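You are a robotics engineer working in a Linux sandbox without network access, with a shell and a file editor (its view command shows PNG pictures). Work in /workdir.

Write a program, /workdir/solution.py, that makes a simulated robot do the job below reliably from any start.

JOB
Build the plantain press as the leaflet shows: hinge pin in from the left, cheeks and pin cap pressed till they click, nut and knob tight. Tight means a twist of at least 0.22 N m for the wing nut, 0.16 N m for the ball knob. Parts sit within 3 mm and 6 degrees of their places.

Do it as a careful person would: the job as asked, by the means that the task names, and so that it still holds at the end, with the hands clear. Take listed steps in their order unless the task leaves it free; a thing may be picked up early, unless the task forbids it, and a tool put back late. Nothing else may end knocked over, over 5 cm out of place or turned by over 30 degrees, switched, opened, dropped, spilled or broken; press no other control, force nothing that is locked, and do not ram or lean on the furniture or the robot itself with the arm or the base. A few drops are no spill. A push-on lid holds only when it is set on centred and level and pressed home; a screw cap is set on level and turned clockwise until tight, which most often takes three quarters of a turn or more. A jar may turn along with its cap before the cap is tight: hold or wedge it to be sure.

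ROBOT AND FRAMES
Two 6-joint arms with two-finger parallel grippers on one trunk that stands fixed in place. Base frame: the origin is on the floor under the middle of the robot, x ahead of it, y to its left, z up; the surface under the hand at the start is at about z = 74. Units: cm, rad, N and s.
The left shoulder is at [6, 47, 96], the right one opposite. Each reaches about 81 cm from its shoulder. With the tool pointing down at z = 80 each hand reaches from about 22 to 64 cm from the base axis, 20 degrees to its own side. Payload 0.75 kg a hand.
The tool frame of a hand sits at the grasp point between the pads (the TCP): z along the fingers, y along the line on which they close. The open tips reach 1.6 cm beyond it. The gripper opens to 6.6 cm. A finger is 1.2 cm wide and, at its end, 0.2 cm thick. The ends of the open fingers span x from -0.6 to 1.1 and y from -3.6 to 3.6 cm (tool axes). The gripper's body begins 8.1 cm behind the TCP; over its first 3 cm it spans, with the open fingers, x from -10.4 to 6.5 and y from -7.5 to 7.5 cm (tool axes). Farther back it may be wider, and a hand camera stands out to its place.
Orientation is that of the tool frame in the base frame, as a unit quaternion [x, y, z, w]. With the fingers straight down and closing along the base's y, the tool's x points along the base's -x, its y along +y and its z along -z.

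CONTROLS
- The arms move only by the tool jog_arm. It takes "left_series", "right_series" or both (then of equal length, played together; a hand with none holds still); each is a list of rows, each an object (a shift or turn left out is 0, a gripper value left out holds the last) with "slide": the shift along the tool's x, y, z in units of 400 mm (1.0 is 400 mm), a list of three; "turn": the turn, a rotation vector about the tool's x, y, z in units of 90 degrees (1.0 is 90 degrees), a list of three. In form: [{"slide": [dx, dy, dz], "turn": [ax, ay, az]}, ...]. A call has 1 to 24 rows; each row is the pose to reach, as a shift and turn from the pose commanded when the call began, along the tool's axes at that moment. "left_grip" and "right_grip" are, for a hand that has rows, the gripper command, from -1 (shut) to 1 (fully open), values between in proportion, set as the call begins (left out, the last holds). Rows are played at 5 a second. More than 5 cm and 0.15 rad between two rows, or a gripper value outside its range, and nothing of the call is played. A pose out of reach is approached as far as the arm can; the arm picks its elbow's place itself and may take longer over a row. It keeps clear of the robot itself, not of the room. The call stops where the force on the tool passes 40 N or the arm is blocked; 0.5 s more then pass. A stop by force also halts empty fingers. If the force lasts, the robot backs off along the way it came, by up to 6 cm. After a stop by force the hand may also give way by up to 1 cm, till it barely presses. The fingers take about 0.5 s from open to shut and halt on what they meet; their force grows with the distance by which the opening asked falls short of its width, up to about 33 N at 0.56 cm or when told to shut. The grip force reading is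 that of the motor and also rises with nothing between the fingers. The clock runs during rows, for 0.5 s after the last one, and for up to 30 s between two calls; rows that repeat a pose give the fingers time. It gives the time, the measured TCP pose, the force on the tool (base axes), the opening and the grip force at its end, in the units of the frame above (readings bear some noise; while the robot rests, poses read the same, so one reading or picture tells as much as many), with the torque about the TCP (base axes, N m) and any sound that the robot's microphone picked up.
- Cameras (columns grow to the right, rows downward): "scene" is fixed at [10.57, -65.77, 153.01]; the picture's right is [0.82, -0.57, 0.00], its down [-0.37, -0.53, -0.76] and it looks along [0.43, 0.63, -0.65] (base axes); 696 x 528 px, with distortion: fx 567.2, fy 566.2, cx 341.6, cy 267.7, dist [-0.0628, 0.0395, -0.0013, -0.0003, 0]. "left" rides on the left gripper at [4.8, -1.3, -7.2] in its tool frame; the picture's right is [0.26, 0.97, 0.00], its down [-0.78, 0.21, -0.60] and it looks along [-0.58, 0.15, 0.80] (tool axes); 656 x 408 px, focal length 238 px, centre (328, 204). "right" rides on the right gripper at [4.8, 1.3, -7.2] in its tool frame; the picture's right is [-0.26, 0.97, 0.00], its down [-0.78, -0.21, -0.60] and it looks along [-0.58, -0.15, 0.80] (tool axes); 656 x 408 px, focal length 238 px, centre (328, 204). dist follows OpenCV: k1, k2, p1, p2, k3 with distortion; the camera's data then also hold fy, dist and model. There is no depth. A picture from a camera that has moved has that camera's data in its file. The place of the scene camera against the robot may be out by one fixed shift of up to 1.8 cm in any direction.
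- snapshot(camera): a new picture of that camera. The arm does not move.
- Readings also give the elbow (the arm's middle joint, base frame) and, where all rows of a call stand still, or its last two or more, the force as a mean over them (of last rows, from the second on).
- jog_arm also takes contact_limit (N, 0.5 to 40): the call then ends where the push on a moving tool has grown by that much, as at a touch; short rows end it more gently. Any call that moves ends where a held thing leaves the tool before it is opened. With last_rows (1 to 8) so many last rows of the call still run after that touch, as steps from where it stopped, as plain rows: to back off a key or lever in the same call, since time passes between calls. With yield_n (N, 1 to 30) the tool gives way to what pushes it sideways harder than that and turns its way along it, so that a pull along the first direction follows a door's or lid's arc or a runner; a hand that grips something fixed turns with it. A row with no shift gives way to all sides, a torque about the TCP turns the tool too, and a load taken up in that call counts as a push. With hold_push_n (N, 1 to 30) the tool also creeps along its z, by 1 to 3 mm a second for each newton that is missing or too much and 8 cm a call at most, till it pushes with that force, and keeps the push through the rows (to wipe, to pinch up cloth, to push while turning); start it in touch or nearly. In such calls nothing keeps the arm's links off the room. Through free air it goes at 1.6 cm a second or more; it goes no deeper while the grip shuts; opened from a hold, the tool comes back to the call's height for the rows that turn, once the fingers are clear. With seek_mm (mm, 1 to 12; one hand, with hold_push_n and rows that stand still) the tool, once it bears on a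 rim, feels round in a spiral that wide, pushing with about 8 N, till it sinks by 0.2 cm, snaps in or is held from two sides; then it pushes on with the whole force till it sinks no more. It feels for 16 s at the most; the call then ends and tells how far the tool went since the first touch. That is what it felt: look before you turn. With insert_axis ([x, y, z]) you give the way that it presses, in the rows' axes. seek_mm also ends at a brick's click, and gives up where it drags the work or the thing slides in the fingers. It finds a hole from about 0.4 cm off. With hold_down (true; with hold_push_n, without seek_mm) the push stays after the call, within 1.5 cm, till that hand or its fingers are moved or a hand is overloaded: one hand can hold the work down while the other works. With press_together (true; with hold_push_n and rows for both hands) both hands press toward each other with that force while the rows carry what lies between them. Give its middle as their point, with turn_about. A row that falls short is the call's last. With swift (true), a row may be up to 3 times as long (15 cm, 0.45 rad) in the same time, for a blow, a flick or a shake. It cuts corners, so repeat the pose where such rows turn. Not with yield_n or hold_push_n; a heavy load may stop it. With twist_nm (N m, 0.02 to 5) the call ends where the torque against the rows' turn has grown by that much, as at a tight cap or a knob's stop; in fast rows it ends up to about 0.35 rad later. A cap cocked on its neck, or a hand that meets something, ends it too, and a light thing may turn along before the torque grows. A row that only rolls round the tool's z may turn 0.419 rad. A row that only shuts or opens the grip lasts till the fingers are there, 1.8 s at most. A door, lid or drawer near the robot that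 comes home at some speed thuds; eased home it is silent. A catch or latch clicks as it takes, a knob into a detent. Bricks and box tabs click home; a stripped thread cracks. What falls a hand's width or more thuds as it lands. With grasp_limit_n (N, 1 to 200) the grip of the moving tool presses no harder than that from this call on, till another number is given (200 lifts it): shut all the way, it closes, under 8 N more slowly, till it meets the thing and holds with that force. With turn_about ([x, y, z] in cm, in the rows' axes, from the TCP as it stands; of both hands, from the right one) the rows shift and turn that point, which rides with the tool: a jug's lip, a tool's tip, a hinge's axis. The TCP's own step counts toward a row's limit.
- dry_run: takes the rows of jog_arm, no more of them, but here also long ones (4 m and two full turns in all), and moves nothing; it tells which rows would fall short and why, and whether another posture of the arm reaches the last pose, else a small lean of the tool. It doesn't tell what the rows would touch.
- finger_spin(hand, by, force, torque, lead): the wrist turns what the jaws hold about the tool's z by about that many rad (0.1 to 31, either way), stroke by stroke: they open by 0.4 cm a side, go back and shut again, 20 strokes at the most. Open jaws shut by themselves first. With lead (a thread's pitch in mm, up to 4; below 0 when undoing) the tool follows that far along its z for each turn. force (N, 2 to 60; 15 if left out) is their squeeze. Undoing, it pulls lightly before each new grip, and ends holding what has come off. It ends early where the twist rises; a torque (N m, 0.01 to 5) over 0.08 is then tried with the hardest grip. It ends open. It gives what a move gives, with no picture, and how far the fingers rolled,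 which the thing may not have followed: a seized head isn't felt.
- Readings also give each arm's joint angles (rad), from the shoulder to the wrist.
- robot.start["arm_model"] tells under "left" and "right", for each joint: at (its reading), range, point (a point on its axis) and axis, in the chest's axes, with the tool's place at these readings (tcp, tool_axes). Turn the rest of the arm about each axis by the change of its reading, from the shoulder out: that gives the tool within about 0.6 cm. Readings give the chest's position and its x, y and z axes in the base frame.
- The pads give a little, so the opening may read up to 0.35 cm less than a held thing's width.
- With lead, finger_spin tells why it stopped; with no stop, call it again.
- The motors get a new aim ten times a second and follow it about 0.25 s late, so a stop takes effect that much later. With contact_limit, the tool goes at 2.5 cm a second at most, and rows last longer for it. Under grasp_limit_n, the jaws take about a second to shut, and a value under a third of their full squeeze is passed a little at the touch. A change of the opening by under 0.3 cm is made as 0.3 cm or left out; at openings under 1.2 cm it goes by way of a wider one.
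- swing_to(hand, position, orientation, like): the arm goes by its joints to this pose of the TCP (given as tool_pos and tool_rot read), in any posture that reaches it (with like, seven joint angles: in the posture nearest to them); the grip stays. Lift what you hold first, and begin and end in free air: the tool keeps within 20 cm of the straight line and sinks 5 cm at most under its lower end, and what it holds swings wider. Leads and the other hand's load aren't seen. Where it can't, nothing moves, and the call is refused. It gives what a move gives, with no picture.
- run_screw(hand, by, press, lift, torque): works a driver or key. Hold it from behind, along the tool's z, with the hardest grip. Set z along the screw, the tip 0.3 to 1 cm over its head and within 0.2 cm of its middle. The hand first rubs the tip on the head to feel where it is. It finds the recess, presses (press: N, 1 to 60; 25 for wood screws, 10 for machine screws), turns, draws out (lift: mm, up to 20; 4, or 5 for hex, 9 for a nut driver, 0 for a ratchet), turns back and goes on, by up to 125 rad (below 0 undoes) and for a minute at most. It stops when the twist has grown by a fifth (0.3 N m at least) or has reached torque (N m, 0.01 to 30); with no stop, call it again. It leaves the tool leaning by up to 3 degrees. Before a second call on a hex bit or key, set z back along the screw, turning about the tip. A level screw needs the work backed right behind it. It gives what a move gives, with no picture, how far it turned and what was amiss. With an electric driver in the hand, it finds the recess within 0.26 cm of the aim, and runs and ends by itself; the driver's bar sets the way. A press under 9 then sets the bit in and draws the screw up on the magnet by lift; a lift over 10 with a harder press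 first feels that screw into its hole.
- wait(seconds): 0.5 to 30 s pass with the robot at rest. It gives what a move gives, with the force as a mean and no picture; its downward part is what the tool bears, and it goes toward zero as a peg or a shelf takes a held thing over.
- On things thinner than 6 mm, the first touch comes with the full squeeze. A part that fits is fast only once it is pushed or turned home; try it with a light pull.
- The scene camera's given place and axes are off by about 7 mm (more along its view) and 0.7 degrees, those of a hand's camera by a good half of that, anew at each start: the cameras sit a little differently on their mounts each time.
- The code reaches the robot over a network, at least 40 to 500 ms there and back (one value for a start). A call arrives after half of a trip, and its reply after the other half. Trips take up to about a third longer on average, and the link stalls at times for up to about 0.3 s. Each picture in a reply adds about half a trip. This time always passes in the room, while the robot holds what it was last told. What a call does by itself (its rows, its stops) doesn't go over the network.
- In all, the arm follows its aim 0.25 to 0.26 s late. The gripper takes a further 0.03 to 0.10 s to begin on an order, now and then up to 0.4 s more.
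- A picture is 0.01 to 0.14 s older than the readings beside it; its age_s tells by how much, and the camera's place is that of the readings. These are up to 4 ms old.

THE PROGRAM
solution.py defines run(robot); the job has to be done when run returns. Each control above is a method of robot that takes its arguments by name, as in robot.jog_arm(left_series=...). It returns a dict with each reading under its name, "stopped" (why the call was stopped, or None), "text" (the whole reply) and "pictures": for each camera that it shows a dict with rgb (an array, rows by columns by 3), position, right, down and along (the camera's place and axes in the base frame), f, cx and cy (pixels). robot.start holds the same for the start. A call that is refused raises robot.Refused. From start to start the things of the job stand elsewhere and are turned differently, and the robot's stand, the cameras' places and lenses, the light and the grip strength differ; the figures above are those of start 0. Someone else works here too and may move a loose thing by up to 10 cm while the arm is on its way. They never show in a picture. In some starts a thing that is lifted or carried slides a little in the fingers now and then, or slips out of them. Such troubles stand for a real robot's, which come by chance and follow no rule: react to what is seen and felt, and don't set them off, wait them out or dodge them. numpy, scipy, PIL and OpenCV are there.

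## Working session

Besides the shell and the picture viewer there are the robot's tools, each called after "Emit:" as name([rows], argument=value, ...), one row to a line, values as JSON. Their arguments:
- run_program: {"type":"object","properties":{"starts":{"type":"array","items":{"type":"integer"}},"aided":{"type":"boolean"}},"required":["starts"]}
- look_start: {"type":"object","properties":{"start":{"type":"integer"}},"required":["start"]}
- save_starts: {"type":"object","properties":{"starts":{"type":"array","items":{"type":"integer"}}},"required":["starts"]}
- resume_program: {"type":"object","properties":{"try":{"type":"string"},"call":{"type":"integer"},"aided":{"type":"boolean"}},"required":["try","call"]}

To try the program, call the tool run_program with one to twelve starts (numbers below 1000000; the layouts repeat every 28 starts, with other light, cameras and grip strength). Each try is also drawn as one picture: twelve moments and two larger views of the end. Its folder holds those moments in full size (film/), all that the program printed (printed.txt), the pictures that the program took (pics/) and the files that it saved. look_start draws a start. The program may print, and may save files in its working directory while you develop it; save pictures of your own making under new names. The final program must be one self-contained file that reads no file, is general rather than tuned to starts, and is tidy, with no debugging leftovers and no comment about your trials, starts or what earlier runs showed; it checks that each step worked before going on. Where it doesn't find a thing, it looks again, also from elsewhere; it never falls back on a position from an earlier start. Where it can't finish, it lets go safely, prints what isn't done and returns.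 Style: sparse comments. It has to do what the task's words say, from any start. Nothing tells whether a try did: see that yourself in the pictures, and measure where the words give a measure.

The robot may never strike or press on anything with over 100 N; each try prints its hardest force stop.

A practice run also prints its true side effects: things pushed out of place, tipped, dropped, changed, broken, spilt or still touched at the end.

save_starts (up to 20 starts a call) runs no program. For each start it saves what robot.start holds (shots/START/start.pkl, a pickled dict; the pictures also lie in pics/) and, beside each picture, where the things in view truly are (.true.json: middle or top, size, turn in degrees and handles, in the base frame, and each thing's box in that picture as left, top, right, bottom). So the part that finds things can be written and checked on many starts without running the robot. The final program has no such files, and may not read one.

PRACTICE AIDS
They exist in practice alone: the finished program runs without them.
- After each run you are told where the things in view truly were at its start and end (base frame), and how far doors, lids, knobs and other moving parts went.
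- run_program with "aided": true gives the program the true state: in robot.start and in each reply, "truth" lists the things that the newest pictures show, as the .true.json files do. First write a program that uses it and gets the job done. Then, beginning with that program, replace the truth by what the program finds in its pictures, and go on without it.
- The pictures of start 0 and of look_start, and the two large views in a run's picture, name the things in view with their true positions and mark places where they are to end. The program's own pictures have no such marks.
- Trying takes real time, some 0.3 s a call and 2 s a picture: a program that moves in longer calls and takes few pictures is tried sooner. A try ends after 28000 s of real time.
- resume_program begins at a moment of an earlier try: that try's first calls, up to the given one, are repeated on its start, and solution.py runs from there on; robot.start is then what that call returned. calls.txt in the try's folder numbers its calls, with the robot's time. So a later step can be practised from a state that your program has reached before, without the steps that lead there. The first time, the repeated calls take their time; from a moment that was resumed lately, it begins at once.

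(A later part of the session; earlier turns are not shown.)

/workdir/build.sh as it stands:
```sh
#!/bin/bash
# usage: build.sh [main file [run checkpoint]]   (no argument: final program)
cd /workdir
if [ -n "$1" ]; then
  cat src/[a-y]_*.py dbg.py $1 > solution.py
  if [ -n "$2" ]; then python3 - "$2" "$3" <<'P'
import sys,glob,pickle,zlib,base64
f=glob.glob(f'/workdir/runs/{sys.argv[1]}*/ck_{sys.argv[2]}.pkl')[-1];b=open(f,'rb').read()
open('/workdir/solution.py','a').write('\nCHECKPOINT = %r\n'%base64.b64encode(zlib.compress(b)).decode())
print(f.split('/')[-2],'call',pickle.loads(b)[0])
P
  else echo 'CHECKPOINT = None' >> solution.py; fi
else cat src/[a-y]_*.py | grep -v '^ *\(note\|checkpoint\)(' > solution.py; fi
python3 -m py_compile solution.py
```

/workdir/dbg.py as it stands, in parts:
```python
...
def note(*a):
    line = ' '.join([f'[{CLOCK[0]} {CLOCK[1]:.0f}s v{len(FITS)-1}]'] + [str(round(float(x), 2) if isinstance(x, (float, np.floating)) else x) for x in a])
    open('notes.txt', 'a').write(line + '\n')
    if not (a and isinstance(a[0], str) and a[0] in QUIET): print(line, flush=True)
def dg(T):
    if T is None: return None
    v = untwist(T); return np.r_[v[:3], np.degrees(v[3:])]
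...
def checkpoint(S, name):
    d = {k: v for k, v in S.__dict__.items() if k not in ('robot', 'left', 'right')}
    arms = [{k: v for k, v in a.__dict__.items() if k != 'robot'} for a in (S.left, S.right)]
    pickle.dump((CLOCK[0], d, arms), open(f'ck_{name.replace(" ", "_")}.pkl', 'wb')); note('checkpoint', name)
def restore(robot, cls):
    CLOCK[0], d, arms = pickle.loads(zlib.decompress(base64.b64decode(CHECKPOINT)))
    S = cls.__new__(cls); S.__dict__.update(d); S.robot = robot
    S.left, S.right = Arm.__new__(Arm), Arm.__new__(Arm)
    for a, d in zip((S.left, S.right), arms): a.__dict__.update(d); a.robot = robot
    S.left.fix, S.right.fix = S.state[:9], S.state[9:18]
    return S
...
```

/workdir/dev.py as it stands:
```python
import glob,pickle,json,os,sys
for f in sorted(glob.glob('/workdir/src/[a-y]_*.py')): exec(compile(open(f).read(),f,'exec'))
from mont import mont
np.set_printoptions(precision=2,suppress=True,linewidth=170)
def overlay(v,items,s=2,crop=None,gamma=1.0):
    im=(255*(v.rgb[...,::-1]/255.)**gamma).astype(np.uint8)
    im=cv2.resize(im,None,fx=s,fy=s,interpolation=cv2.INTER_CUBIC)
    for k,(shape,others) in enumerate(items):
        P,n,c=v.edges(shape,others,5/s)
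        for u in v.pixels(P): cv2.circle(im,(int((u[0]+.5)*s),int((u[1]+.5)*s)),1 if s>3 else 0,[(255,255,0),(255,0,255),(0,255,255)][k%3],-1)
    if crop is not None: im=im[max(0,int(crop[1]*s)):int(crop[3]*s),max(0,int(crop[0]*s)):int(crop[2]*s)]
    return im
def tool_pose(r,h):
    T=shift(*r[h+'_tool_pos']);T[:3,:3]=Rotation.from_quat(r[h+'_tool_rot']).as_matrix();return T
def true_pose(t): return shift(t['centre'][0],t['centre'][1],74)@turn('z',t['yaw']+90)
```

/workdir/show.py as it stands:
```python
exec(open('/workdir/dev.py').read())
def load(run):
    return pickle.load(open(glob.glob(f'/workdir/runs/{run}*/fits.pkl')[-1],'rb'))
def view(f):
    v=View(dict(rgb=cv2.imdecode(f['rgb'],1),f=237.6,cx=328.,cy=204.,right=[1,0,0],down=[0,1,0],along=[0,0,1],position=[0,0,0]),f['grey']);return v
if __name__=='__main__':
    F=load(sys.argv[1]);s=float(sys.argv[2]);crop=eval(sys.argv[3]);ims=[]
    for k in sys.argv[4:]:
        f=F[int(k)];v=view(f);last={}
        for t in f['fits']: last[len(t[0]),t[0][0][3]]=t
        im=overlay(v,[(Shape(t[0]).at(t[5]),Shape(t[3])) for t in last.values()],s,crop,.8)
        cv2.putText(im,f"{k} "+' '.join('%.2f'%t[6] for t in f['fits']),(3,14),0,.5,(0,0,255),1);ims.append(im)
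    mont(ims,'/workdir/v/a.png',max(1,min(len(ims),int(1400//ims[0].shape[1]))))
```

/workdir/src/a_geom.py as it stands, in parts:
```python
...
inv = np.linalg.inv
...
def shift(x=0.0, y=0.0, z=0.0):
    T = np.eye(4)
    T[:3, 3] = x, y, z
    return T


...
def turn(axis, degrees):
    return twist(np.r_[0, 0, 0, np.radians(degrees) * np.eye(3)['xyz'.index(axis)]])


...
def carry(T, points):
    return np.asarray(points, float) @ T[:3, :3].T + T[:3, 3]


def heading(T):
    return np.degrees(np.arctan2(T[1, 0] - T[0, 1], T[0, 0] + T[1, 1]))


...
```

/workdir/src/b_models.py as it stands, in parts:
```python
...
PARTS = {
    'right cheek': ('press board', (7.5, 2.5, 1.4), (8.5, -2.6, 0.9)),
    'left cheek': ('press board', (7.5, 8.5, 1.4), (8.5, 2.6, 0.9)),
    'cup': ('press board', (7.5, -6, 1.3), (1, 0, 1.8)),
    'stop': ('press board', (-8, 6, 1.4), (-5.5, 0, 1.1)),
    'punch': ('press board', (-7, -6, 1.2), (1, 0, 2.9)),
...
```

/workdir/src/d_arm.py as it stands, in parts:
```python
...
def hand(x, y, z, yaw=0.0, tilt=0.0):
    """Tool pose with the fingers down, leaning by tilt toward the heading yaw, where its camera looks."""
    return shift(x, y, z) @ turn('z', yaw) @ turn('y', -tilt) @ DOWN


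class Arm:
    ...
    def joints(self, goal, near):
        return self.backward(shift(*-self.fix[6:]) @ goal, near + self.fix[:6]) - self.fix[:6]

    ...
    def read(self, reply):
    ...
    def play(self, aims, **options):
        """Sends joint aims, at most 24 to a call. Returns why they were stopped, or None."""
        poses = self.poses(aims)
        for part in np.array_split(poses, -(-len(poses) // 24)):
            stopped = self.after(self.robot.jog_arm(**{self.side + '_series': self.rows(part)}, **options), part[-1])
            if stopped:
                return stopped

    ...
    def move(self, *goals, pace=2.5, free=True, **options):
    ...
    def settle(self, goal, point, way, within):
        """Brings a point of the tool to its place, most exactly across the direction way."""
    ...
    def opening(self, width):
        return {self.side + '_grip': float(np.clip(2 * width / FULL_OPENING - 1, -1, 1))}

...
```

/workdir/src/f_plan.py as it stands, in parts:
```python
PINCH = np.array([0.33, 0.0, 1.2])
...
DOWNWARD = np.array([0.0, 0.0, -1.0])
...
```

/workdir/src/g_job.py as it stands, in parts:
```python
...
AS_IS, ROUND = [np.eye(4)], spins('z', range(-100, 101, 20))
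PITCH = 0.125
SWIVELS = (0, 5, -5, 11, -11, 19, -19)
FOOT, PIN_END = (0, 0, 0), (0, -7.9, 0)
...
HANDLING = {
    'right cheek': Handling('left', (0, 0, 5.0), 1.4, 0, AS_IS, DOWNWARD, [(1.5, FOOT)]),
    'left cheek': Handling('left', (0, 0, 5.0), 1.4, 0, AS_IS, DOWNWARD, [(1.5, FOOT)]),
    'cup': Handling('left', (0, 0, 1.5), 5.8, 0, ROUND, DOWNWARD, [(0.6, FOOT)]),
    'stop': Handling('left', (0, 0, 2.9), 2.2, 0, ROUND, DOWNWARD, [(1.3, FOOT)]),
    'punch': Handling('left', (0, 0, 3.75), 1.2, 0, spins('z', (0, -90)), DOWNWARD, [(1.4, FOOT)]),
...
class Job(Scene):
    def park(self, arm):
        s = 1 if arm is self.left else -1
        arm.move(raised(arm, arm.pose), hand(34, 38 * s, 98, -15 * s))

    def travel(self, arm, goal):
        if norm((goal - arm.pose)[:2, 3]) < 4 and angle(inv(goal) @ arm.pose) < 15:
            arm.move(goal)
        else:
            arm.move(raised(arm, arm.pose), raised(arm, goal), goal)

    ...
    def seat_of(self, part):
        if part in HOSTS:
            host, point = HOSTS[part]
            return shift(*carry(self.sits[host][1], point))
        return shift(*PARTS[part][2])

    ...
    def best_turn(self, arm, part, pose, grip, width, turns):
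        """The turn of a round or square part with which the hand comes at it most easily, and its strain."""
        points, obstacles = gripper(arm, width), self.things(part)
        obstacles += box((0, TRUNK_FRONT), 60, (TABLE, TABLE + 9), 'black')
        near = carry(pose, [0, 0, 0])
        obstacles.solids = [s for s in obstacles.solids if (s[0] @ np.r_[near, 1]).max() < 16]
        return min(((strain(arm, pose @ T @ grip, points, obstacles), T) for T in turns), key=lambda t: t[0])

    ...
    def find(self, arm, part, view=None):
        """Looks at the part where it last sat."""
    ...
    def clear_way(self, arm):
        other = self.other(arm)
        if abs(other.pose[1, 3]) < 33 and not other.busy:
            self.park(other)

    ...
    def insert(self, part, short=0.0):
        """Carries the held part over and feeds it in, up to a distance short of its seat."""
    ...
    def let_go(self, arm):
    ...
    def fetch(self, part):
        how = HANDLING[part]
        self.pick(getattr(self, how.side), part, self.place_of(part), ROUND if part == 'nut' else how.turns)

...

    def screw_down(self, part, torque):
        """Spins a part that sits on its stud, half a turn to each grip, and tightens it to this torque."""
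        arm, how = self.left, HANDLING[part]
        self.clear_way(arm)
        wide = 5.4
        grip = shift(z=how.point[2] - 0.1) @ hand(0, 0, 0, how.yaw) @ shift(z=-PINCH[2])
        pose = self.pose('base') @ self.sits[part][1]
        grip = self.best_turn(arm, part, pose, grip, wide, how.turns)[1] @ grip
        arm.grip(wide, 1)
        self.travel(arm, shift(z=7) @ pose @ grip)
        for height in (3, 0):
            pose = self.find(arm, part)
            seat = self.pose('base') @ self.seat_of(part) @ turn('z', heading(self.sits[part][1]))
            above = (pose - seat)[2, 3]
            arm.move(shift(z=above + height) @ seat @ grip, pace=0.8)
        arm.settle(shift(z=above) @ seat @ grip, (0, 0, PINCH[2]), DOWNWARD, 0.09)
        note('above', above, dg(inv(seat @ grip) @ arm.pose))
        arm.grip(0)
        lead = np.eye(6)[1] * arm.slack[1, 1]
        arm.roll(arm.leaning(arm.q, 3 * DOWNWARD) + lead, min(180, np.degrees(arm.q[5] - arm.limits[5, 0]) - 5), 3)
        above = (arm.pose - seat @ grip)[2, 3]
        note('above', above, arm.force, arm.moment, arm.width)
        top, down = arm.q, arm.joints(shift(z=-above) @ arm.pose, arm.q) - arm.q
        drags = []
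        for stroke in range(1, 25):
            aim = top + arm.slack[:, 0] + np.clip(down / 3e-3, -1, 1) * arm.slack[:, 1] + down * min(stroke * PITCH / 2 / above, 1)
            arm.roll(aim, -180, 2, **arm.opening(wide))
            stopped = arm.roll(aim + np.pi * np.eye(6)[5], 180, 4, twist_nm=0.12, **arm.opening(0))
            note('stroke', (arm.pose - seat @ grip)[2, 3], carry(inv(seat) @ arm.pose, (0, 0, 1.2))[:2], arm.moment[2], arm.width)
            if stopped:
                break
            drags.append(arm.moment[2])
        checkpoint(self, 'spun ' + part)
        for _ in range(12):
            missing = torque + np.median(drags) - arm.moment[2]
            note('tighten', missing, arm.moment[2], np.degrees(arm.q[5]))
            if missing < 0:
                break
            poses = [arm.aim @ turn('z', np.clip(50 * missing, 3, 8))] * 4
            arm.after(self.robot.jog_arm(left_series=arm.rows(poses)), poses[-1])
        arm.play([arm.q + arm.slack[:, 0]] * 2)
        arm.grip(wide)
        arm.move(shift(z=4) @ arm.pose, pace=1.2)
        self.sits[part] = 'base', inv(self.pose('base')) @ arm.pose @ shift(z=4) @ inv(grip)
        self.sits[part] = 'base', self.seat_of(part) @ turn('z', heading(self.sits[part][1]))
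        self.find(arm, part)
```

```bash
cd /workdir; python3 - <<'P'
s=open('src/g_job.py').read()
i=s.index("    def screw_down(self")
s=s[:i]+'''    def screw_down(self, part, torque):
        """Spins a part that sits on its stud, half a turn to each grip, and tightens it to this torque."""
        arm, how = self.left, HANDLING[part]
        self.clear_way(arm)
        grip = shift(z=how.point[2] - 0.1) @ hand(0, 0, 0, how.yaw) @ shift(z=-PINCH[2])
        pose = self.pose('base') @ self.sits[part][1]
        grip = self.best_turn(arm, part, pose, grip, SPIN_OPENING, how.turns)[1] @ grip
        arm.grip(SPIN_OPENING, 1)
        self.travel(arm, shift(z=8) @ pose @ grip)
        for height in (3.5, 0):
            pose = self.find(arm, part)
            seat = self.pose('base') @ self.seat_of(part) @ turn('z', heading(self.sits[part][1]))
            above = max((pose - seat)[2, 3], 0)
            arm.move(shift(z=above + height) @ seat @ grip, pace=0.8)
        arm.settle(shift(z=above) @ seat @ grip, (0, 0, PINCH[2]), DOWNWARD, 0.09)
        note('above', above, dg(inv(seat @ grip) @ arm.pose))
        lowest = arm.joints(seat @ grip, arm.q)
        rise = arm.joints(shift(z=1) @ seat @ grip, lowest) - lowest
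        lead, turned, drags, step = np.eye(6)[1] * arm.slack[1, 1], 0, [], 60

        def roll(degrees, wait, **options):
            wanted = lowest + rise * max(above - PITCH * turned / 360, 0)
            return wanted, arm.roll(np.r_[(wanted + arm.slack[:, 0] + lead)[:5], arm.q[5]], degrees, wait, **options)

        arm.grip(0)
        while turned < 360 * (above / PITCH + 3):
            if arm.q[5] < -1.4:
                wanted, _ = roll(-180, 2, **arm.opening(SPIN_OPENING))
                lead = np.clip(lead + 0.6 * (wanted - arm.q), -arm.slack[:, 1], arm.slack[:, 1])
                note('back', turned, (arm.pose - seat @ grip)[2, 3] - max(above - PITCH * turned / 360, 0), carry(inv(seat) @ arm.pose, (0, 0, 1.2))[:2], lead * 1e3, np.array(drags[-3:]))
                roll(0, 3, **arm.opening(0))
            before = arm.q[5]
            _, stopped = roll(step, 0 if step > 20 else 1, twist_nm=0.15)
            turned += np.degrees(before - arm.q[5])
            excess = arm.moment[2] - np.median(drags + [0.1])
            if stopped or excess > 0.12:
                note('tighten', turned, step, arm.moment[2], excess, arm.width, np.degrees(arm.q[5]))
                if excess > torque:
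                    break
                step = np.clip(50 * (torque - excess), 4, 12)
            else:
                step = 60
                drags.append(arm.moment[2])
        checkpoint(self, 'spun ' + part)
        arm.play([arm.q + arm.slack[:, 0]] * 2)
        arm.grip(SPIN_OPENING)
        arm.move(shift(z=4.5) @ arm.pose, pace=1.2)
        self.sits[part] = 'base', inv(self.pose('base')) @ arm.pose @ shift(z=4.5) @ inv(grip)
        self.sits[part] = 'base', self.seat_of(part) @ turn('z', heading(self.sits[part][1]))
        self.find(arm, part)
        self.find(arm, 'lever')
'''
s=s.replace("PITCH = 0.125\n","PITCH, SPIN_OPENING = 0.125, 5.6\n")
open('src/g_job.py','w').write(s)
P
cat > m4.py <<'P'
def main(robot):
    S=restore(robot,Job);S.sits['cap']='base',shift(*PARTS['cap'][2])
    for p,t in (('nut',.36),('knob',.28)):
        if p!='nut':
            S.fetch(p);checkpoint(S,'got '+p);arm=S.insert(p,.9);S.let_go(arm);checkpoint(S,p+' on')
        S.screw_down(p,t);checkpoint(S,p)
    S.park(S.left)
P
./build.sh m4.py 044 nut_on
```

```text
044_start0 call 424
```

Emit:
resume_program(try="044_start0", call=424)

```text
start 0: the program ran to its end; ended at 776 s after 12 calls; force stops 0; side effects: press nut is still touched; picture: runs/045_start0/film.png
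truly, at the start (base frame, cm): press base middle [58.1, 11.1, 75.2], turned -87.0 degrees; lever stop middle [44.3, 41.8, 77.7], turned -89.0 degrees; cup mould middle [60.1, 30.2, 76.6], turned -89.0 degrees; punch middle [45.6, 29.9, 78.8], turned -89.0 degrees; press lever middle [48.5, -17.2, 78.1], turned -92.0 degrees; hinge pin middle [51.8, 38.9, 76.8], turned 1.0 degrees; thick washer middle [41.1, -8.4, 76.3], turned -92.0 degrees; hinge cheek middle [59.8, 44.7, 79.4], turned -89.0 degrees; hinge cheek middle [59.9, 38.7, 79.4], turned -89.0 degrees; pin cap middle [41.3, -1.9, 76.2], turned -2.0 degrees; wing nut middle [49.3, -3.7, 76.3], turned -92.0 degrees; ball knob middle [56.7, -5.4, 77.7], turned -92.0 degrees; press board middle [52.5, 36.0, 75.4], turned -89.0 degrees; lever board middle [49.1, -9.7, 75.4], turned -92.0 degrees
truly, at the end (base frame, cm): press base middle [37.1, 10.7, 75.2], turned -89.0 degrees; lever stop middle [31.6, 10.6, 77.5], turned -149.0 degrees; cup mould middle [38.1, 10.6, 77.1], turned -109.0 degrees; punch middle [38.0, 10.5, 80.6], turned -178.0 degrees; press lever middle [35.9, 10.5, 81.8], turned -88.0 degrees; hinge pin middle [45.6, 10.8, 80.9], turned -179.0 degrees; thick washer middle [38.0, 10.6, 82.4], turned -89.0 degrees; hinge cheek middle [45.5, 13.4, 79.0], turned -90.0 degrees; hinge cheek middle [45.6, 8.2, 79.0], turned -89.0 degrees; pin cap middle [45.6, 6.4, 80.9], turned 1.0 degrees; wing nut middle [38.0, 10.5, 84.4], turned -109.0 degrees; lever board middle [49.0, -9.6, 75.4], turned -92.0 degrees; press board middle [52.2, 36.0, 75.4], turned -88.0 degrees
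[430 767s v0] find nut 0.91 [ -0.1   -0.01   0.74   0.29  -0.07 -20.02]
[432 770s v1] find nut 0.83 [ -0.09   0.02   0.74   0.28   0.02 -20.23]
[434 774s v1] above 0.92 [-0.08 -0.02 -0.87  0.35 -0.09 -0.  ]
Traceback (most recent call last):
  File "solution.py", line 1184, in run
    try: main(Spy(robot))
         ~~~~^^^^^^^^^^^^
  File "solution.py", line 1192, in main
    S.screw_down(p,t);checkpoint(S,p)
    ~~~~~~~~~~~~^^^^^
  File "solution.py", line 1110, in screw_down
    _, stopped = roll(step, 0 if step > 20 else 1, twist_nm=0.15)
                 ~~~~^^^^^^^^^^^^^^^^^^^^^^^^^^^^^^^^^^^^^^^^^^^^
  File "solution.py", line 1100, in roll
    return wanted, arm.roll(np.r_[(wanted + arm.slack[:, 0] + lead)[:5], arm.q[5]], degrees, wait, **options)
                   ~~~~~~~~^^^^^^^^^^^^^^^^^^^^^^^^^^^^^^^^^^^^^^^^^^^^^^^^^^^^^^^^^^^^^^^^^^^^^^^^^^^^^^^^^^
  File "solution.py", line 577, in roll
    return self.after(self.robot.jog_arm(**{self.side + '_series': self.rows(poses)}, **options), poses[-1])
                      ~~~~~~~~~~~~~~~~~~^^^^^^^^^^^^^^^^^^^^^^^^^^^^^^^^^^^^^^^^^^^^^^^^^^^^^^^^
  File "solution.py", line 1163, in f
    out = getattr(s.r, n)(**k); CLOCK[0] += 1; CLOCK[1] = out.get('clock', CLOCK[1])
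Refused: row 1 steps farther than a row can; nothing moved
```

```bash
cd /workdir; python3 - <<'P'
s=open('src/g_job.py').read()
s=s.replace("""            pose = self.find(arm, part)
            seat = self.pose('base') @ self.seat_of(part) @ turn('z', heading(self.sits[part][1]))
            above = max((pose - seat)[2, 3], 0)
""","""            pose, sits = self.find(arm, part), self.sits[part][1]
            seat = pose @ inv(sits) @ self.seat_of(part) @ turn('z', heading(sits))
            above = max((pose - seat)[2, 3], 0)
""")
s=s.replace("roll(step, 0 if step > 20 else 1, twist_nm=0.15)","roll(step, 1, twist_nm=0.15)")
open('src/g_job.py','w').write(s)
P
./build.sh m4.py 044 nut_on
```

```text
044_start0 call 424
```

Emit:
resume_program(try="044_start0", call=424)

```text
start 0: the program ran to its end; ended at 948 s after 104 calls; force stops 0; side effects: press knob is still touched; picture: runs/046_start0/film.png
truly, at the start (base frame, cm): press base middle [58.1, 11.1, 75.2], turned -87.0 degrees; lever stop middle [44.3, 41.8, 77.7], turned -89.0 degrees; cup mould middle [60.1, 30.2, 76.6], turned -89.0 degrees; punch middle [45.6, 29.9, 78.8], turned -89.0 degrees; press lever middle [48.5, -17.2, 78.1], turned -92.0 degrees; hinge pin middle [51.8, 38.9, 76.8], turned 1.0 degrees; thick washer middle [41.1, -8.4, 76.3], turned -92.0 degrees; hinge cheek middle [59.8, 44.7, 79.4], turned -89.0 degrees; hinge cheek middle [59.9, 38.7, 79.4], turned -89.0 degrees; pin cap middle [41.3, -1.9, 76.2], turned -2.0 degrees; wing nut middle [49.3, -3.7, 76.3], turned -92.0 degrees; ball knob middle [56.7, -5.4, 77.7], turned -92.0 degrees; press board middle [52.5, 36.0, 75.4], turned -89.0 degrees; lever board middle [49.1, -9.7, 75.4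], turned -92.0 degrees
truly, at the end (base frame, cm): press base middle [37.1, 10.7, 75.2], turned -89.0 degrees; lever stop middle [31.6, 10.6, 77.5], turned -149.0 degrees; cup mould middle [38.1, 10.8, 77.1], turned -109.0 degrees; punch middle [38.1, 11.0, 80.6], turned 172.0 degrees; press lever middle [36.0, 11.1, 81.8], turned -92.0 degrees; hinge pin middle [45.6, 10.8, 81.0], turned 179.0 degrees; thick washer middle [38.1, 11.1, 82.3], turned -94.0 degrees; hinge cheek middle [45.6, 13.4, 79.0], turned -90.0 degrees; hinge cheek middle [45.6, 8.2, 79.0], turned -89.0 degrees; pin cap middle [45.7, 6.4, 80.9], turned 1.0 degrees; wing nut middle [38.1, 11.0, 83.6], turned 164.0 degrees; ball knob middle [26.4, 11.4, 85.3], turned -51.0 degrees; press board middle [52.2, 36.0, 75.4], turned -88.0 degrees; lever board middle [49.0, -9.7, 75.4], turned -92.0 degrees
6.97 -0.12 [-0.05  0.09] [ 2.03  4.28 -3.82 -2.31 -1.11 -6.68] [0.12 0.14 0.13]
[467 836s v1] back 1124.54 -0.05 [0.   0.05] [ 2.34  3.56 -3.56 -2.31 -1.93 -6.68] [0.06 0.1  0.1 ]
[472 846s v1] back 1302.87 -0.03 [-0.    0.03] [ 2.44  3.96 -5.   -2.31 -0.59 -6.68] [0.1  0.09 0.1 ]
[477 855s v1] back 1481.07 0.02 [-0.  0.] [ 2.76  4.11 -4.88 -2.31 -1.16 -6.68] [0.1  0.13 0.11]
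[482 864s v1] back 1658.93 0.06 [ 0.13 -0.06] [ 2.89  3.93 -3.34 -2.31  0.43 -6.68] [0.13 0.07 0.12]
[487 874s v1] back 1836.86 0.08 [ 0.03 -0.03] [ 2.51  4.48 -2.49 -2.31 -0.2  -6.68] [0.1  0.06 0.1 ]
[492 884s v1] back 2015.46 0.05 [-0.03  0.02] [ 2.65  5.21 -2.66 -2.31 -1.64 -6.68] [0.15 0.07 0.1 ]
[496 890s v1] tighten 2192.23 60 0.23 0.13 1.56 -97.55
[497 894s v1] back 2192.23 0.07 [0.06 0.01] [ 2.54  6.83 -4.06 -1.66  0.95 -6.68] [0.1  0.15 0.11]
[499 896s v1] tighten 2202.89 11.5 0.25 0.15 1.56 71.02
[501 899s v1] tighten 2271.16 60 0.58 0.48 1.63 2.74
[501 899s v1] checkpoint spun nut
[505 904s v2] find nut 0.42 [-0.   -0.07  0.    0.03 -0.   40.88]
[506 904s v3] find lever 0.93 [-0.02 -0.05 -0.   -0.14 -0.25 -0.04]
[506 904s v3] checkpoint nut
[507 910s v3] grip knob 28 0.05 0.02 [ -0.21  -0.17   3.96 -52.39 143.93  13.06]
[511 919s v4] find knob 0.89 [-0.01 -0.01  0.02 -0.06  0.06 -0.02]
[513 921s v5] find knob 0.81 [-0.03 -0.03  0.03 -0.22  0.21 -0.22]
[514 924s v5] at grip [ 0.05 -0.03  0.08 -0.19  0.03  0.17]
[515 926s v5] width 3.54
[517 930s v6] checkpoint got knob
[520 937s v7] find lever 0.94 [-0.02 -0.01 -0.05  0.3  -0.21 -0.05]
[522 940s v8] find lever 0.93 [-0.02  0.03 -0.09  0.72 -0.18  0.01]
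[524 943s v9] over 1.6 [ 0.05  0.01  1.8  -0.23 -0.31 -0.1 ] at rim [ 0.02 -0.01  1.6 ]
[526 946s v10] probe [-0.11 -0.17  1.1  -1.02  1.12  0.27] [1.2 0.9 1.2]
Traceback (most recent call last):
  File "solution.py", line 1184, in run
    try: main(Spy(robot))
         ~~~~^^^^^^^^^^^^
  File "solution.py", line 1191, in main
    S.fetch(p);checkpoint(S,'got '+p);arm=S.insert(p,.9);S.let_go(arm);checkpoint(S,p+' on')
                                          ~~~~~~~~^^^^^^
  File "solution.py", line 1024, in insert
    goal = self.aim_part(arm, turned, entered=True)
  File "solution.py", line 951, in aim_part
    return self.see(arm, 'base', view) @ self.seat_of(arm.held) @ turned @ inv(arm.in_hand)
           ~~~~~~~~^^^^^^^^^^^^^^^^^^^
  File "solution.py", line 807, in see
    raise Trouble(f'the {holder} is not to be seen')
<run_path>.Trouble: the base is not to be seen
```

```bash
cd /workdir; cat runs/046*/notes.txt | cut -c1-200; python3 show.py 046 1 None 2 3 7 9 10 11
```

```text
[430 767s v0] find nut 0.83 [ -0.12  -0.     0.74   0.3   -0.04 -20.05]
[432 770s v1] find nut 0.79 [ -0.11   0.02   0.74   0.27   0.04 -20.  ]
[434 775s v1] above 0.74 [-0.05  0.   -0.66  0.01 -0.03  0.12]
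[437 781s v1] back 59.39 -0.1 [-0.03 -0.07] [-0.4  10.66  1.21 -2.2  -0.96 -6.68] [0.1]
[442 790s v1] back 236.27 -0.17 [-0.05  0.  ] [-0.85  9.29  0.03 -2.31  0.3  -6.68] [0.11 0.11 0.14]
[447 800s v1] back 413.9 -0.16 [-0.04  0.1 ] [ 0.38  8.34 -1.67 -2.31  0.98 -6.68] [0.11 0.05 0.08]
[452 809s v1] back 591.59 -0.18 [-0.11  0.09] [ 0.8   6.92 -3.01 -2.31 -0.29 -6.68] [0.12 0.12 0.08]
[457 818s v1] back 769.54 -0.13 [-0.01  0.05] [ 1.65  5.56 -3.44 -2.31  0.12 -6.68] [0.11 0.08 0.06]
[462 827s v1] back 946.97 -0.12 [-0.05  0.09] [ 2.03  4.28 -3.82 -2.31 -1.11 -6.68] [0.12 0.14 0.13]
[467 836s v1] back 1124.54 -0.05 [0.   0.05] [ 2.34  3.56 -3.56 -2.31 -1.93 -6.68] [0.06 0.1  0.1 ]
[472 846s v1] back 1302.87 -0.03 [-0.    0.03] [ 2.44  3.96 -5.   -2.31 -0.59 -6.68] [0.1  0.09 0.1 ]
[477 855s v1] back 1481.07 0.02 [-0.  0.] [ 2.76  4.11 -4.88 -2.31 -1.16 -6.68] [0.1  0.13 0.11]
[482 864s v1] back 1658.93 0.06 [ 0.13 -0.06] [ 2.89  3.93 -3.34 -2.31  0.43 -6.68] [0.13 0.07 0.12]
[487 874s v1] back 1836.86 0.08 [ 0.03 -0.03] [ 2.51  4.48 -2.49 -2.31 -0.2  -6.68] [0.1  0.06 0.1 ]
[492 884s v1] back 2015.46 0.05 [-0.03  0.02] [ 2.65  5.21 -2.66 -2.31 -1.64 -6.68] [0.15 0.07 0.1 ]
[496 890s v1] tighten 2192.23 60 0.23 0.13 1.56 -97.55
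[497 894s v1] back 2192.23 0.07 [0.06 0.01] [ 2.54  6.83 -4.06 -1.66  0.95 -6.68] [0.1  0.15 0.11]
[499 896s v1] tighten 2202.89 11.5 0.25 0.15 1.56 71.02
[501 899s v1] tighten 2271.16 60 0.58 0.48 1.63 2.74
[501 899s v1] checkpoint spun nut
[505 904s v2] find nut 0.42 [-0.   -0.07  0.    0.03 -0.   40.88]
[506 904s v3] find lever 0.93 [-0.02 -0.05 -0.   -0.14 -0.25 -0.04]
[506 904s v3] checkpoint nut
[507 910s v3] grip knob 28 0.05 0.02 [ -0.21  -0.17   3.96 -52.39 143.93  13.06]
[511 919s v4] find knob 0.89 [-0.01 -0.01  0.02 -0.06  0.06 -0.02]
[513 921s v5] find knob 0.81 [-0.03 -0.03  0.03 -0.22  0.21 -0.22]
[514 924s v5] at grip [ 0.05 -0.03  0.08 -0.19  0.03  0.17]
[515 926s v5] width 3.54
[517 930s v6] hold 0.78 7 3.54 [-0.15 -0.   -0.17  0.68 -1.98 -0.23]
[517 930s v6] checkpoint got knob
[520 937s v7] hold 0.88 7 3.54 [-0.16  0.01 -0.18 -0.33 -1.85  0.2 ]
[520 937s v7] find lever 0.94 [-0.02 -0.01 -0.05  0.3  -0.21 -0.05]
[522 940s v8] hold 0.85 7 3.54 [-0.16  0.01 -0.17 -0.2  -1.79  0.15]
[522 940s v8] find lever 0.93 [-0.02  0.03 -0.09  0.72 -0.18  0.01]
[524 943s v9] hold 0.93 1 3.54 [-0.15  0.01 -0.17  0.19 -1.64 -0.04]
[524 943s v9] over 1.6 [ 0.05  0.01  1.8  -0.23 -0.31 -0.1 ] at rim [ 0.02 -0.01  1.6 ]
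[526 946s v10] hold 0.94 1 3.54 [-0.15  0.01 -0.17 -0.08 -0.35  0.12]
[526 946s v10] probe [-0.11 -0.17  1.1  -1.02  1.12  0.27] [1.2 0.9 1.2]
[528 948s v11] hold 0.96 1 3.54 [-0.15  0.01 -0.17 -0.16 -0.5   0.14]
```

View /workdir/v/a.png

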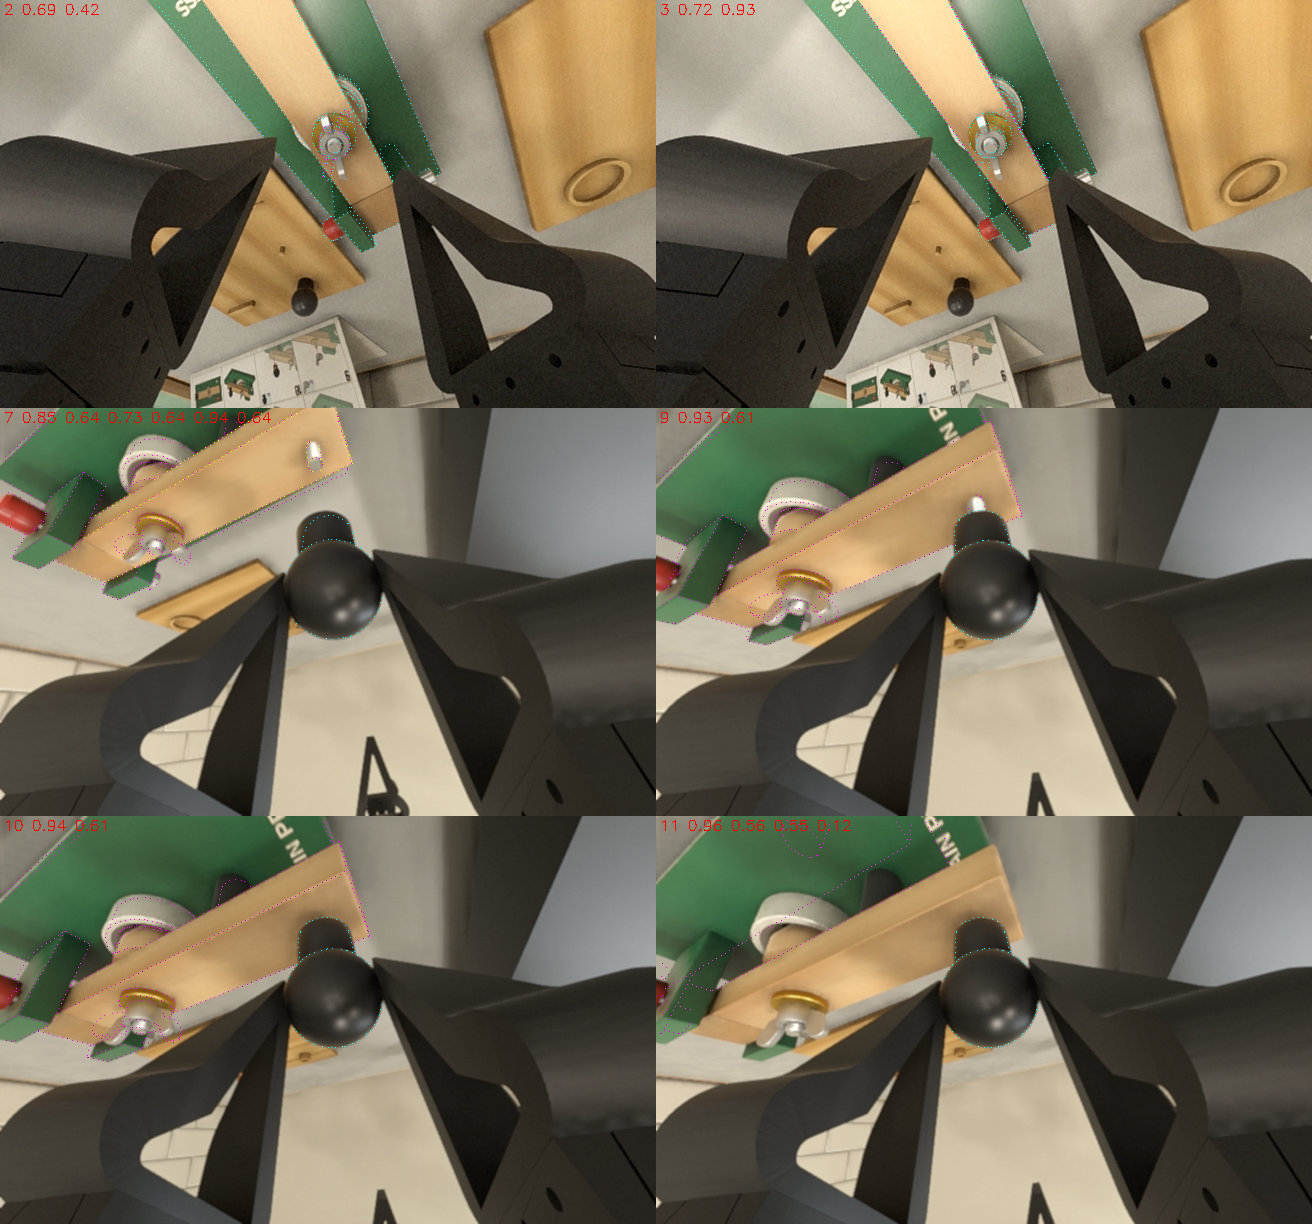

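```bash
cd /workdir; for r in 025_start0 026_start0 026_start3 028_start0 028_start7 030_start0 044_start0 046_start0; do echo $r $(stat -c %y runs/$r/solution.py | cut -c12-19) first $(ls -t runs/$r/pics | tail -1) $(stat -c %y runs/$r/pics/$(ls -t runs/$r/pics | tail -1)| cut -c12-19) last $(stat -c %y runs/$r/pics/$(ls -t runs/$r/pics | head -1)| cut -c12-19) film $(stat -c %y runs/$r/film.png| cut -c12-19) calls $(wc -l < runs/$r/calls.txt) pics $(ls runs/$r/pics/*.png | wc -l); done; du -sh runs; df -h /workdir | tail -1; nproc; tail -5 runs/046*/calls.txt | cut -c1-200
```

```text
025_start0 18:01:09 first 276_left.png 00:00:00 last 00:00:00 film 00:00:00 calls 237 pics 81
026_start0 18:09:47 first 096_left.png 00:00:00 last 00:00:00 film 00:00:00 calls 78 pics 30
026_start3 18:09:47 first 075_left.png 00:00:00 last 00:00:00 film 00:00:00 calls 61 pics 24
028_start0 18:14:29 first 052_left.png 00:00:00 last 00:00:00 film 00:00:00 calls 40 pics 19
028_start7 18:14:29 first 051_left.png 00:00:00 last 00:00:00 film 00:00:00 calls 40 pics 19
030_start0 18:38:55 first 246_right.png 00:00:00 last 00:00:00 film 00:00:00 calls 208 pics 76
044_start0 19:58:42 first 543_left.png 00:00:00 last 00:00:00 film 00:00:00 calls 482 pics 13
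046_start0 20:08:29 first 592_right.png 00:00:00 last 00:00:00 film 00:00:00 calls 528 pics 13
1.2G	runs
/dev/vda        252G  3.2G   78G   4% /
2
524 943.4 s snapshot
525 945.5 s jog_arm
526 945.8 s snapshot
527 947.6 s jog_arm
528 947.9 s snapshot
```

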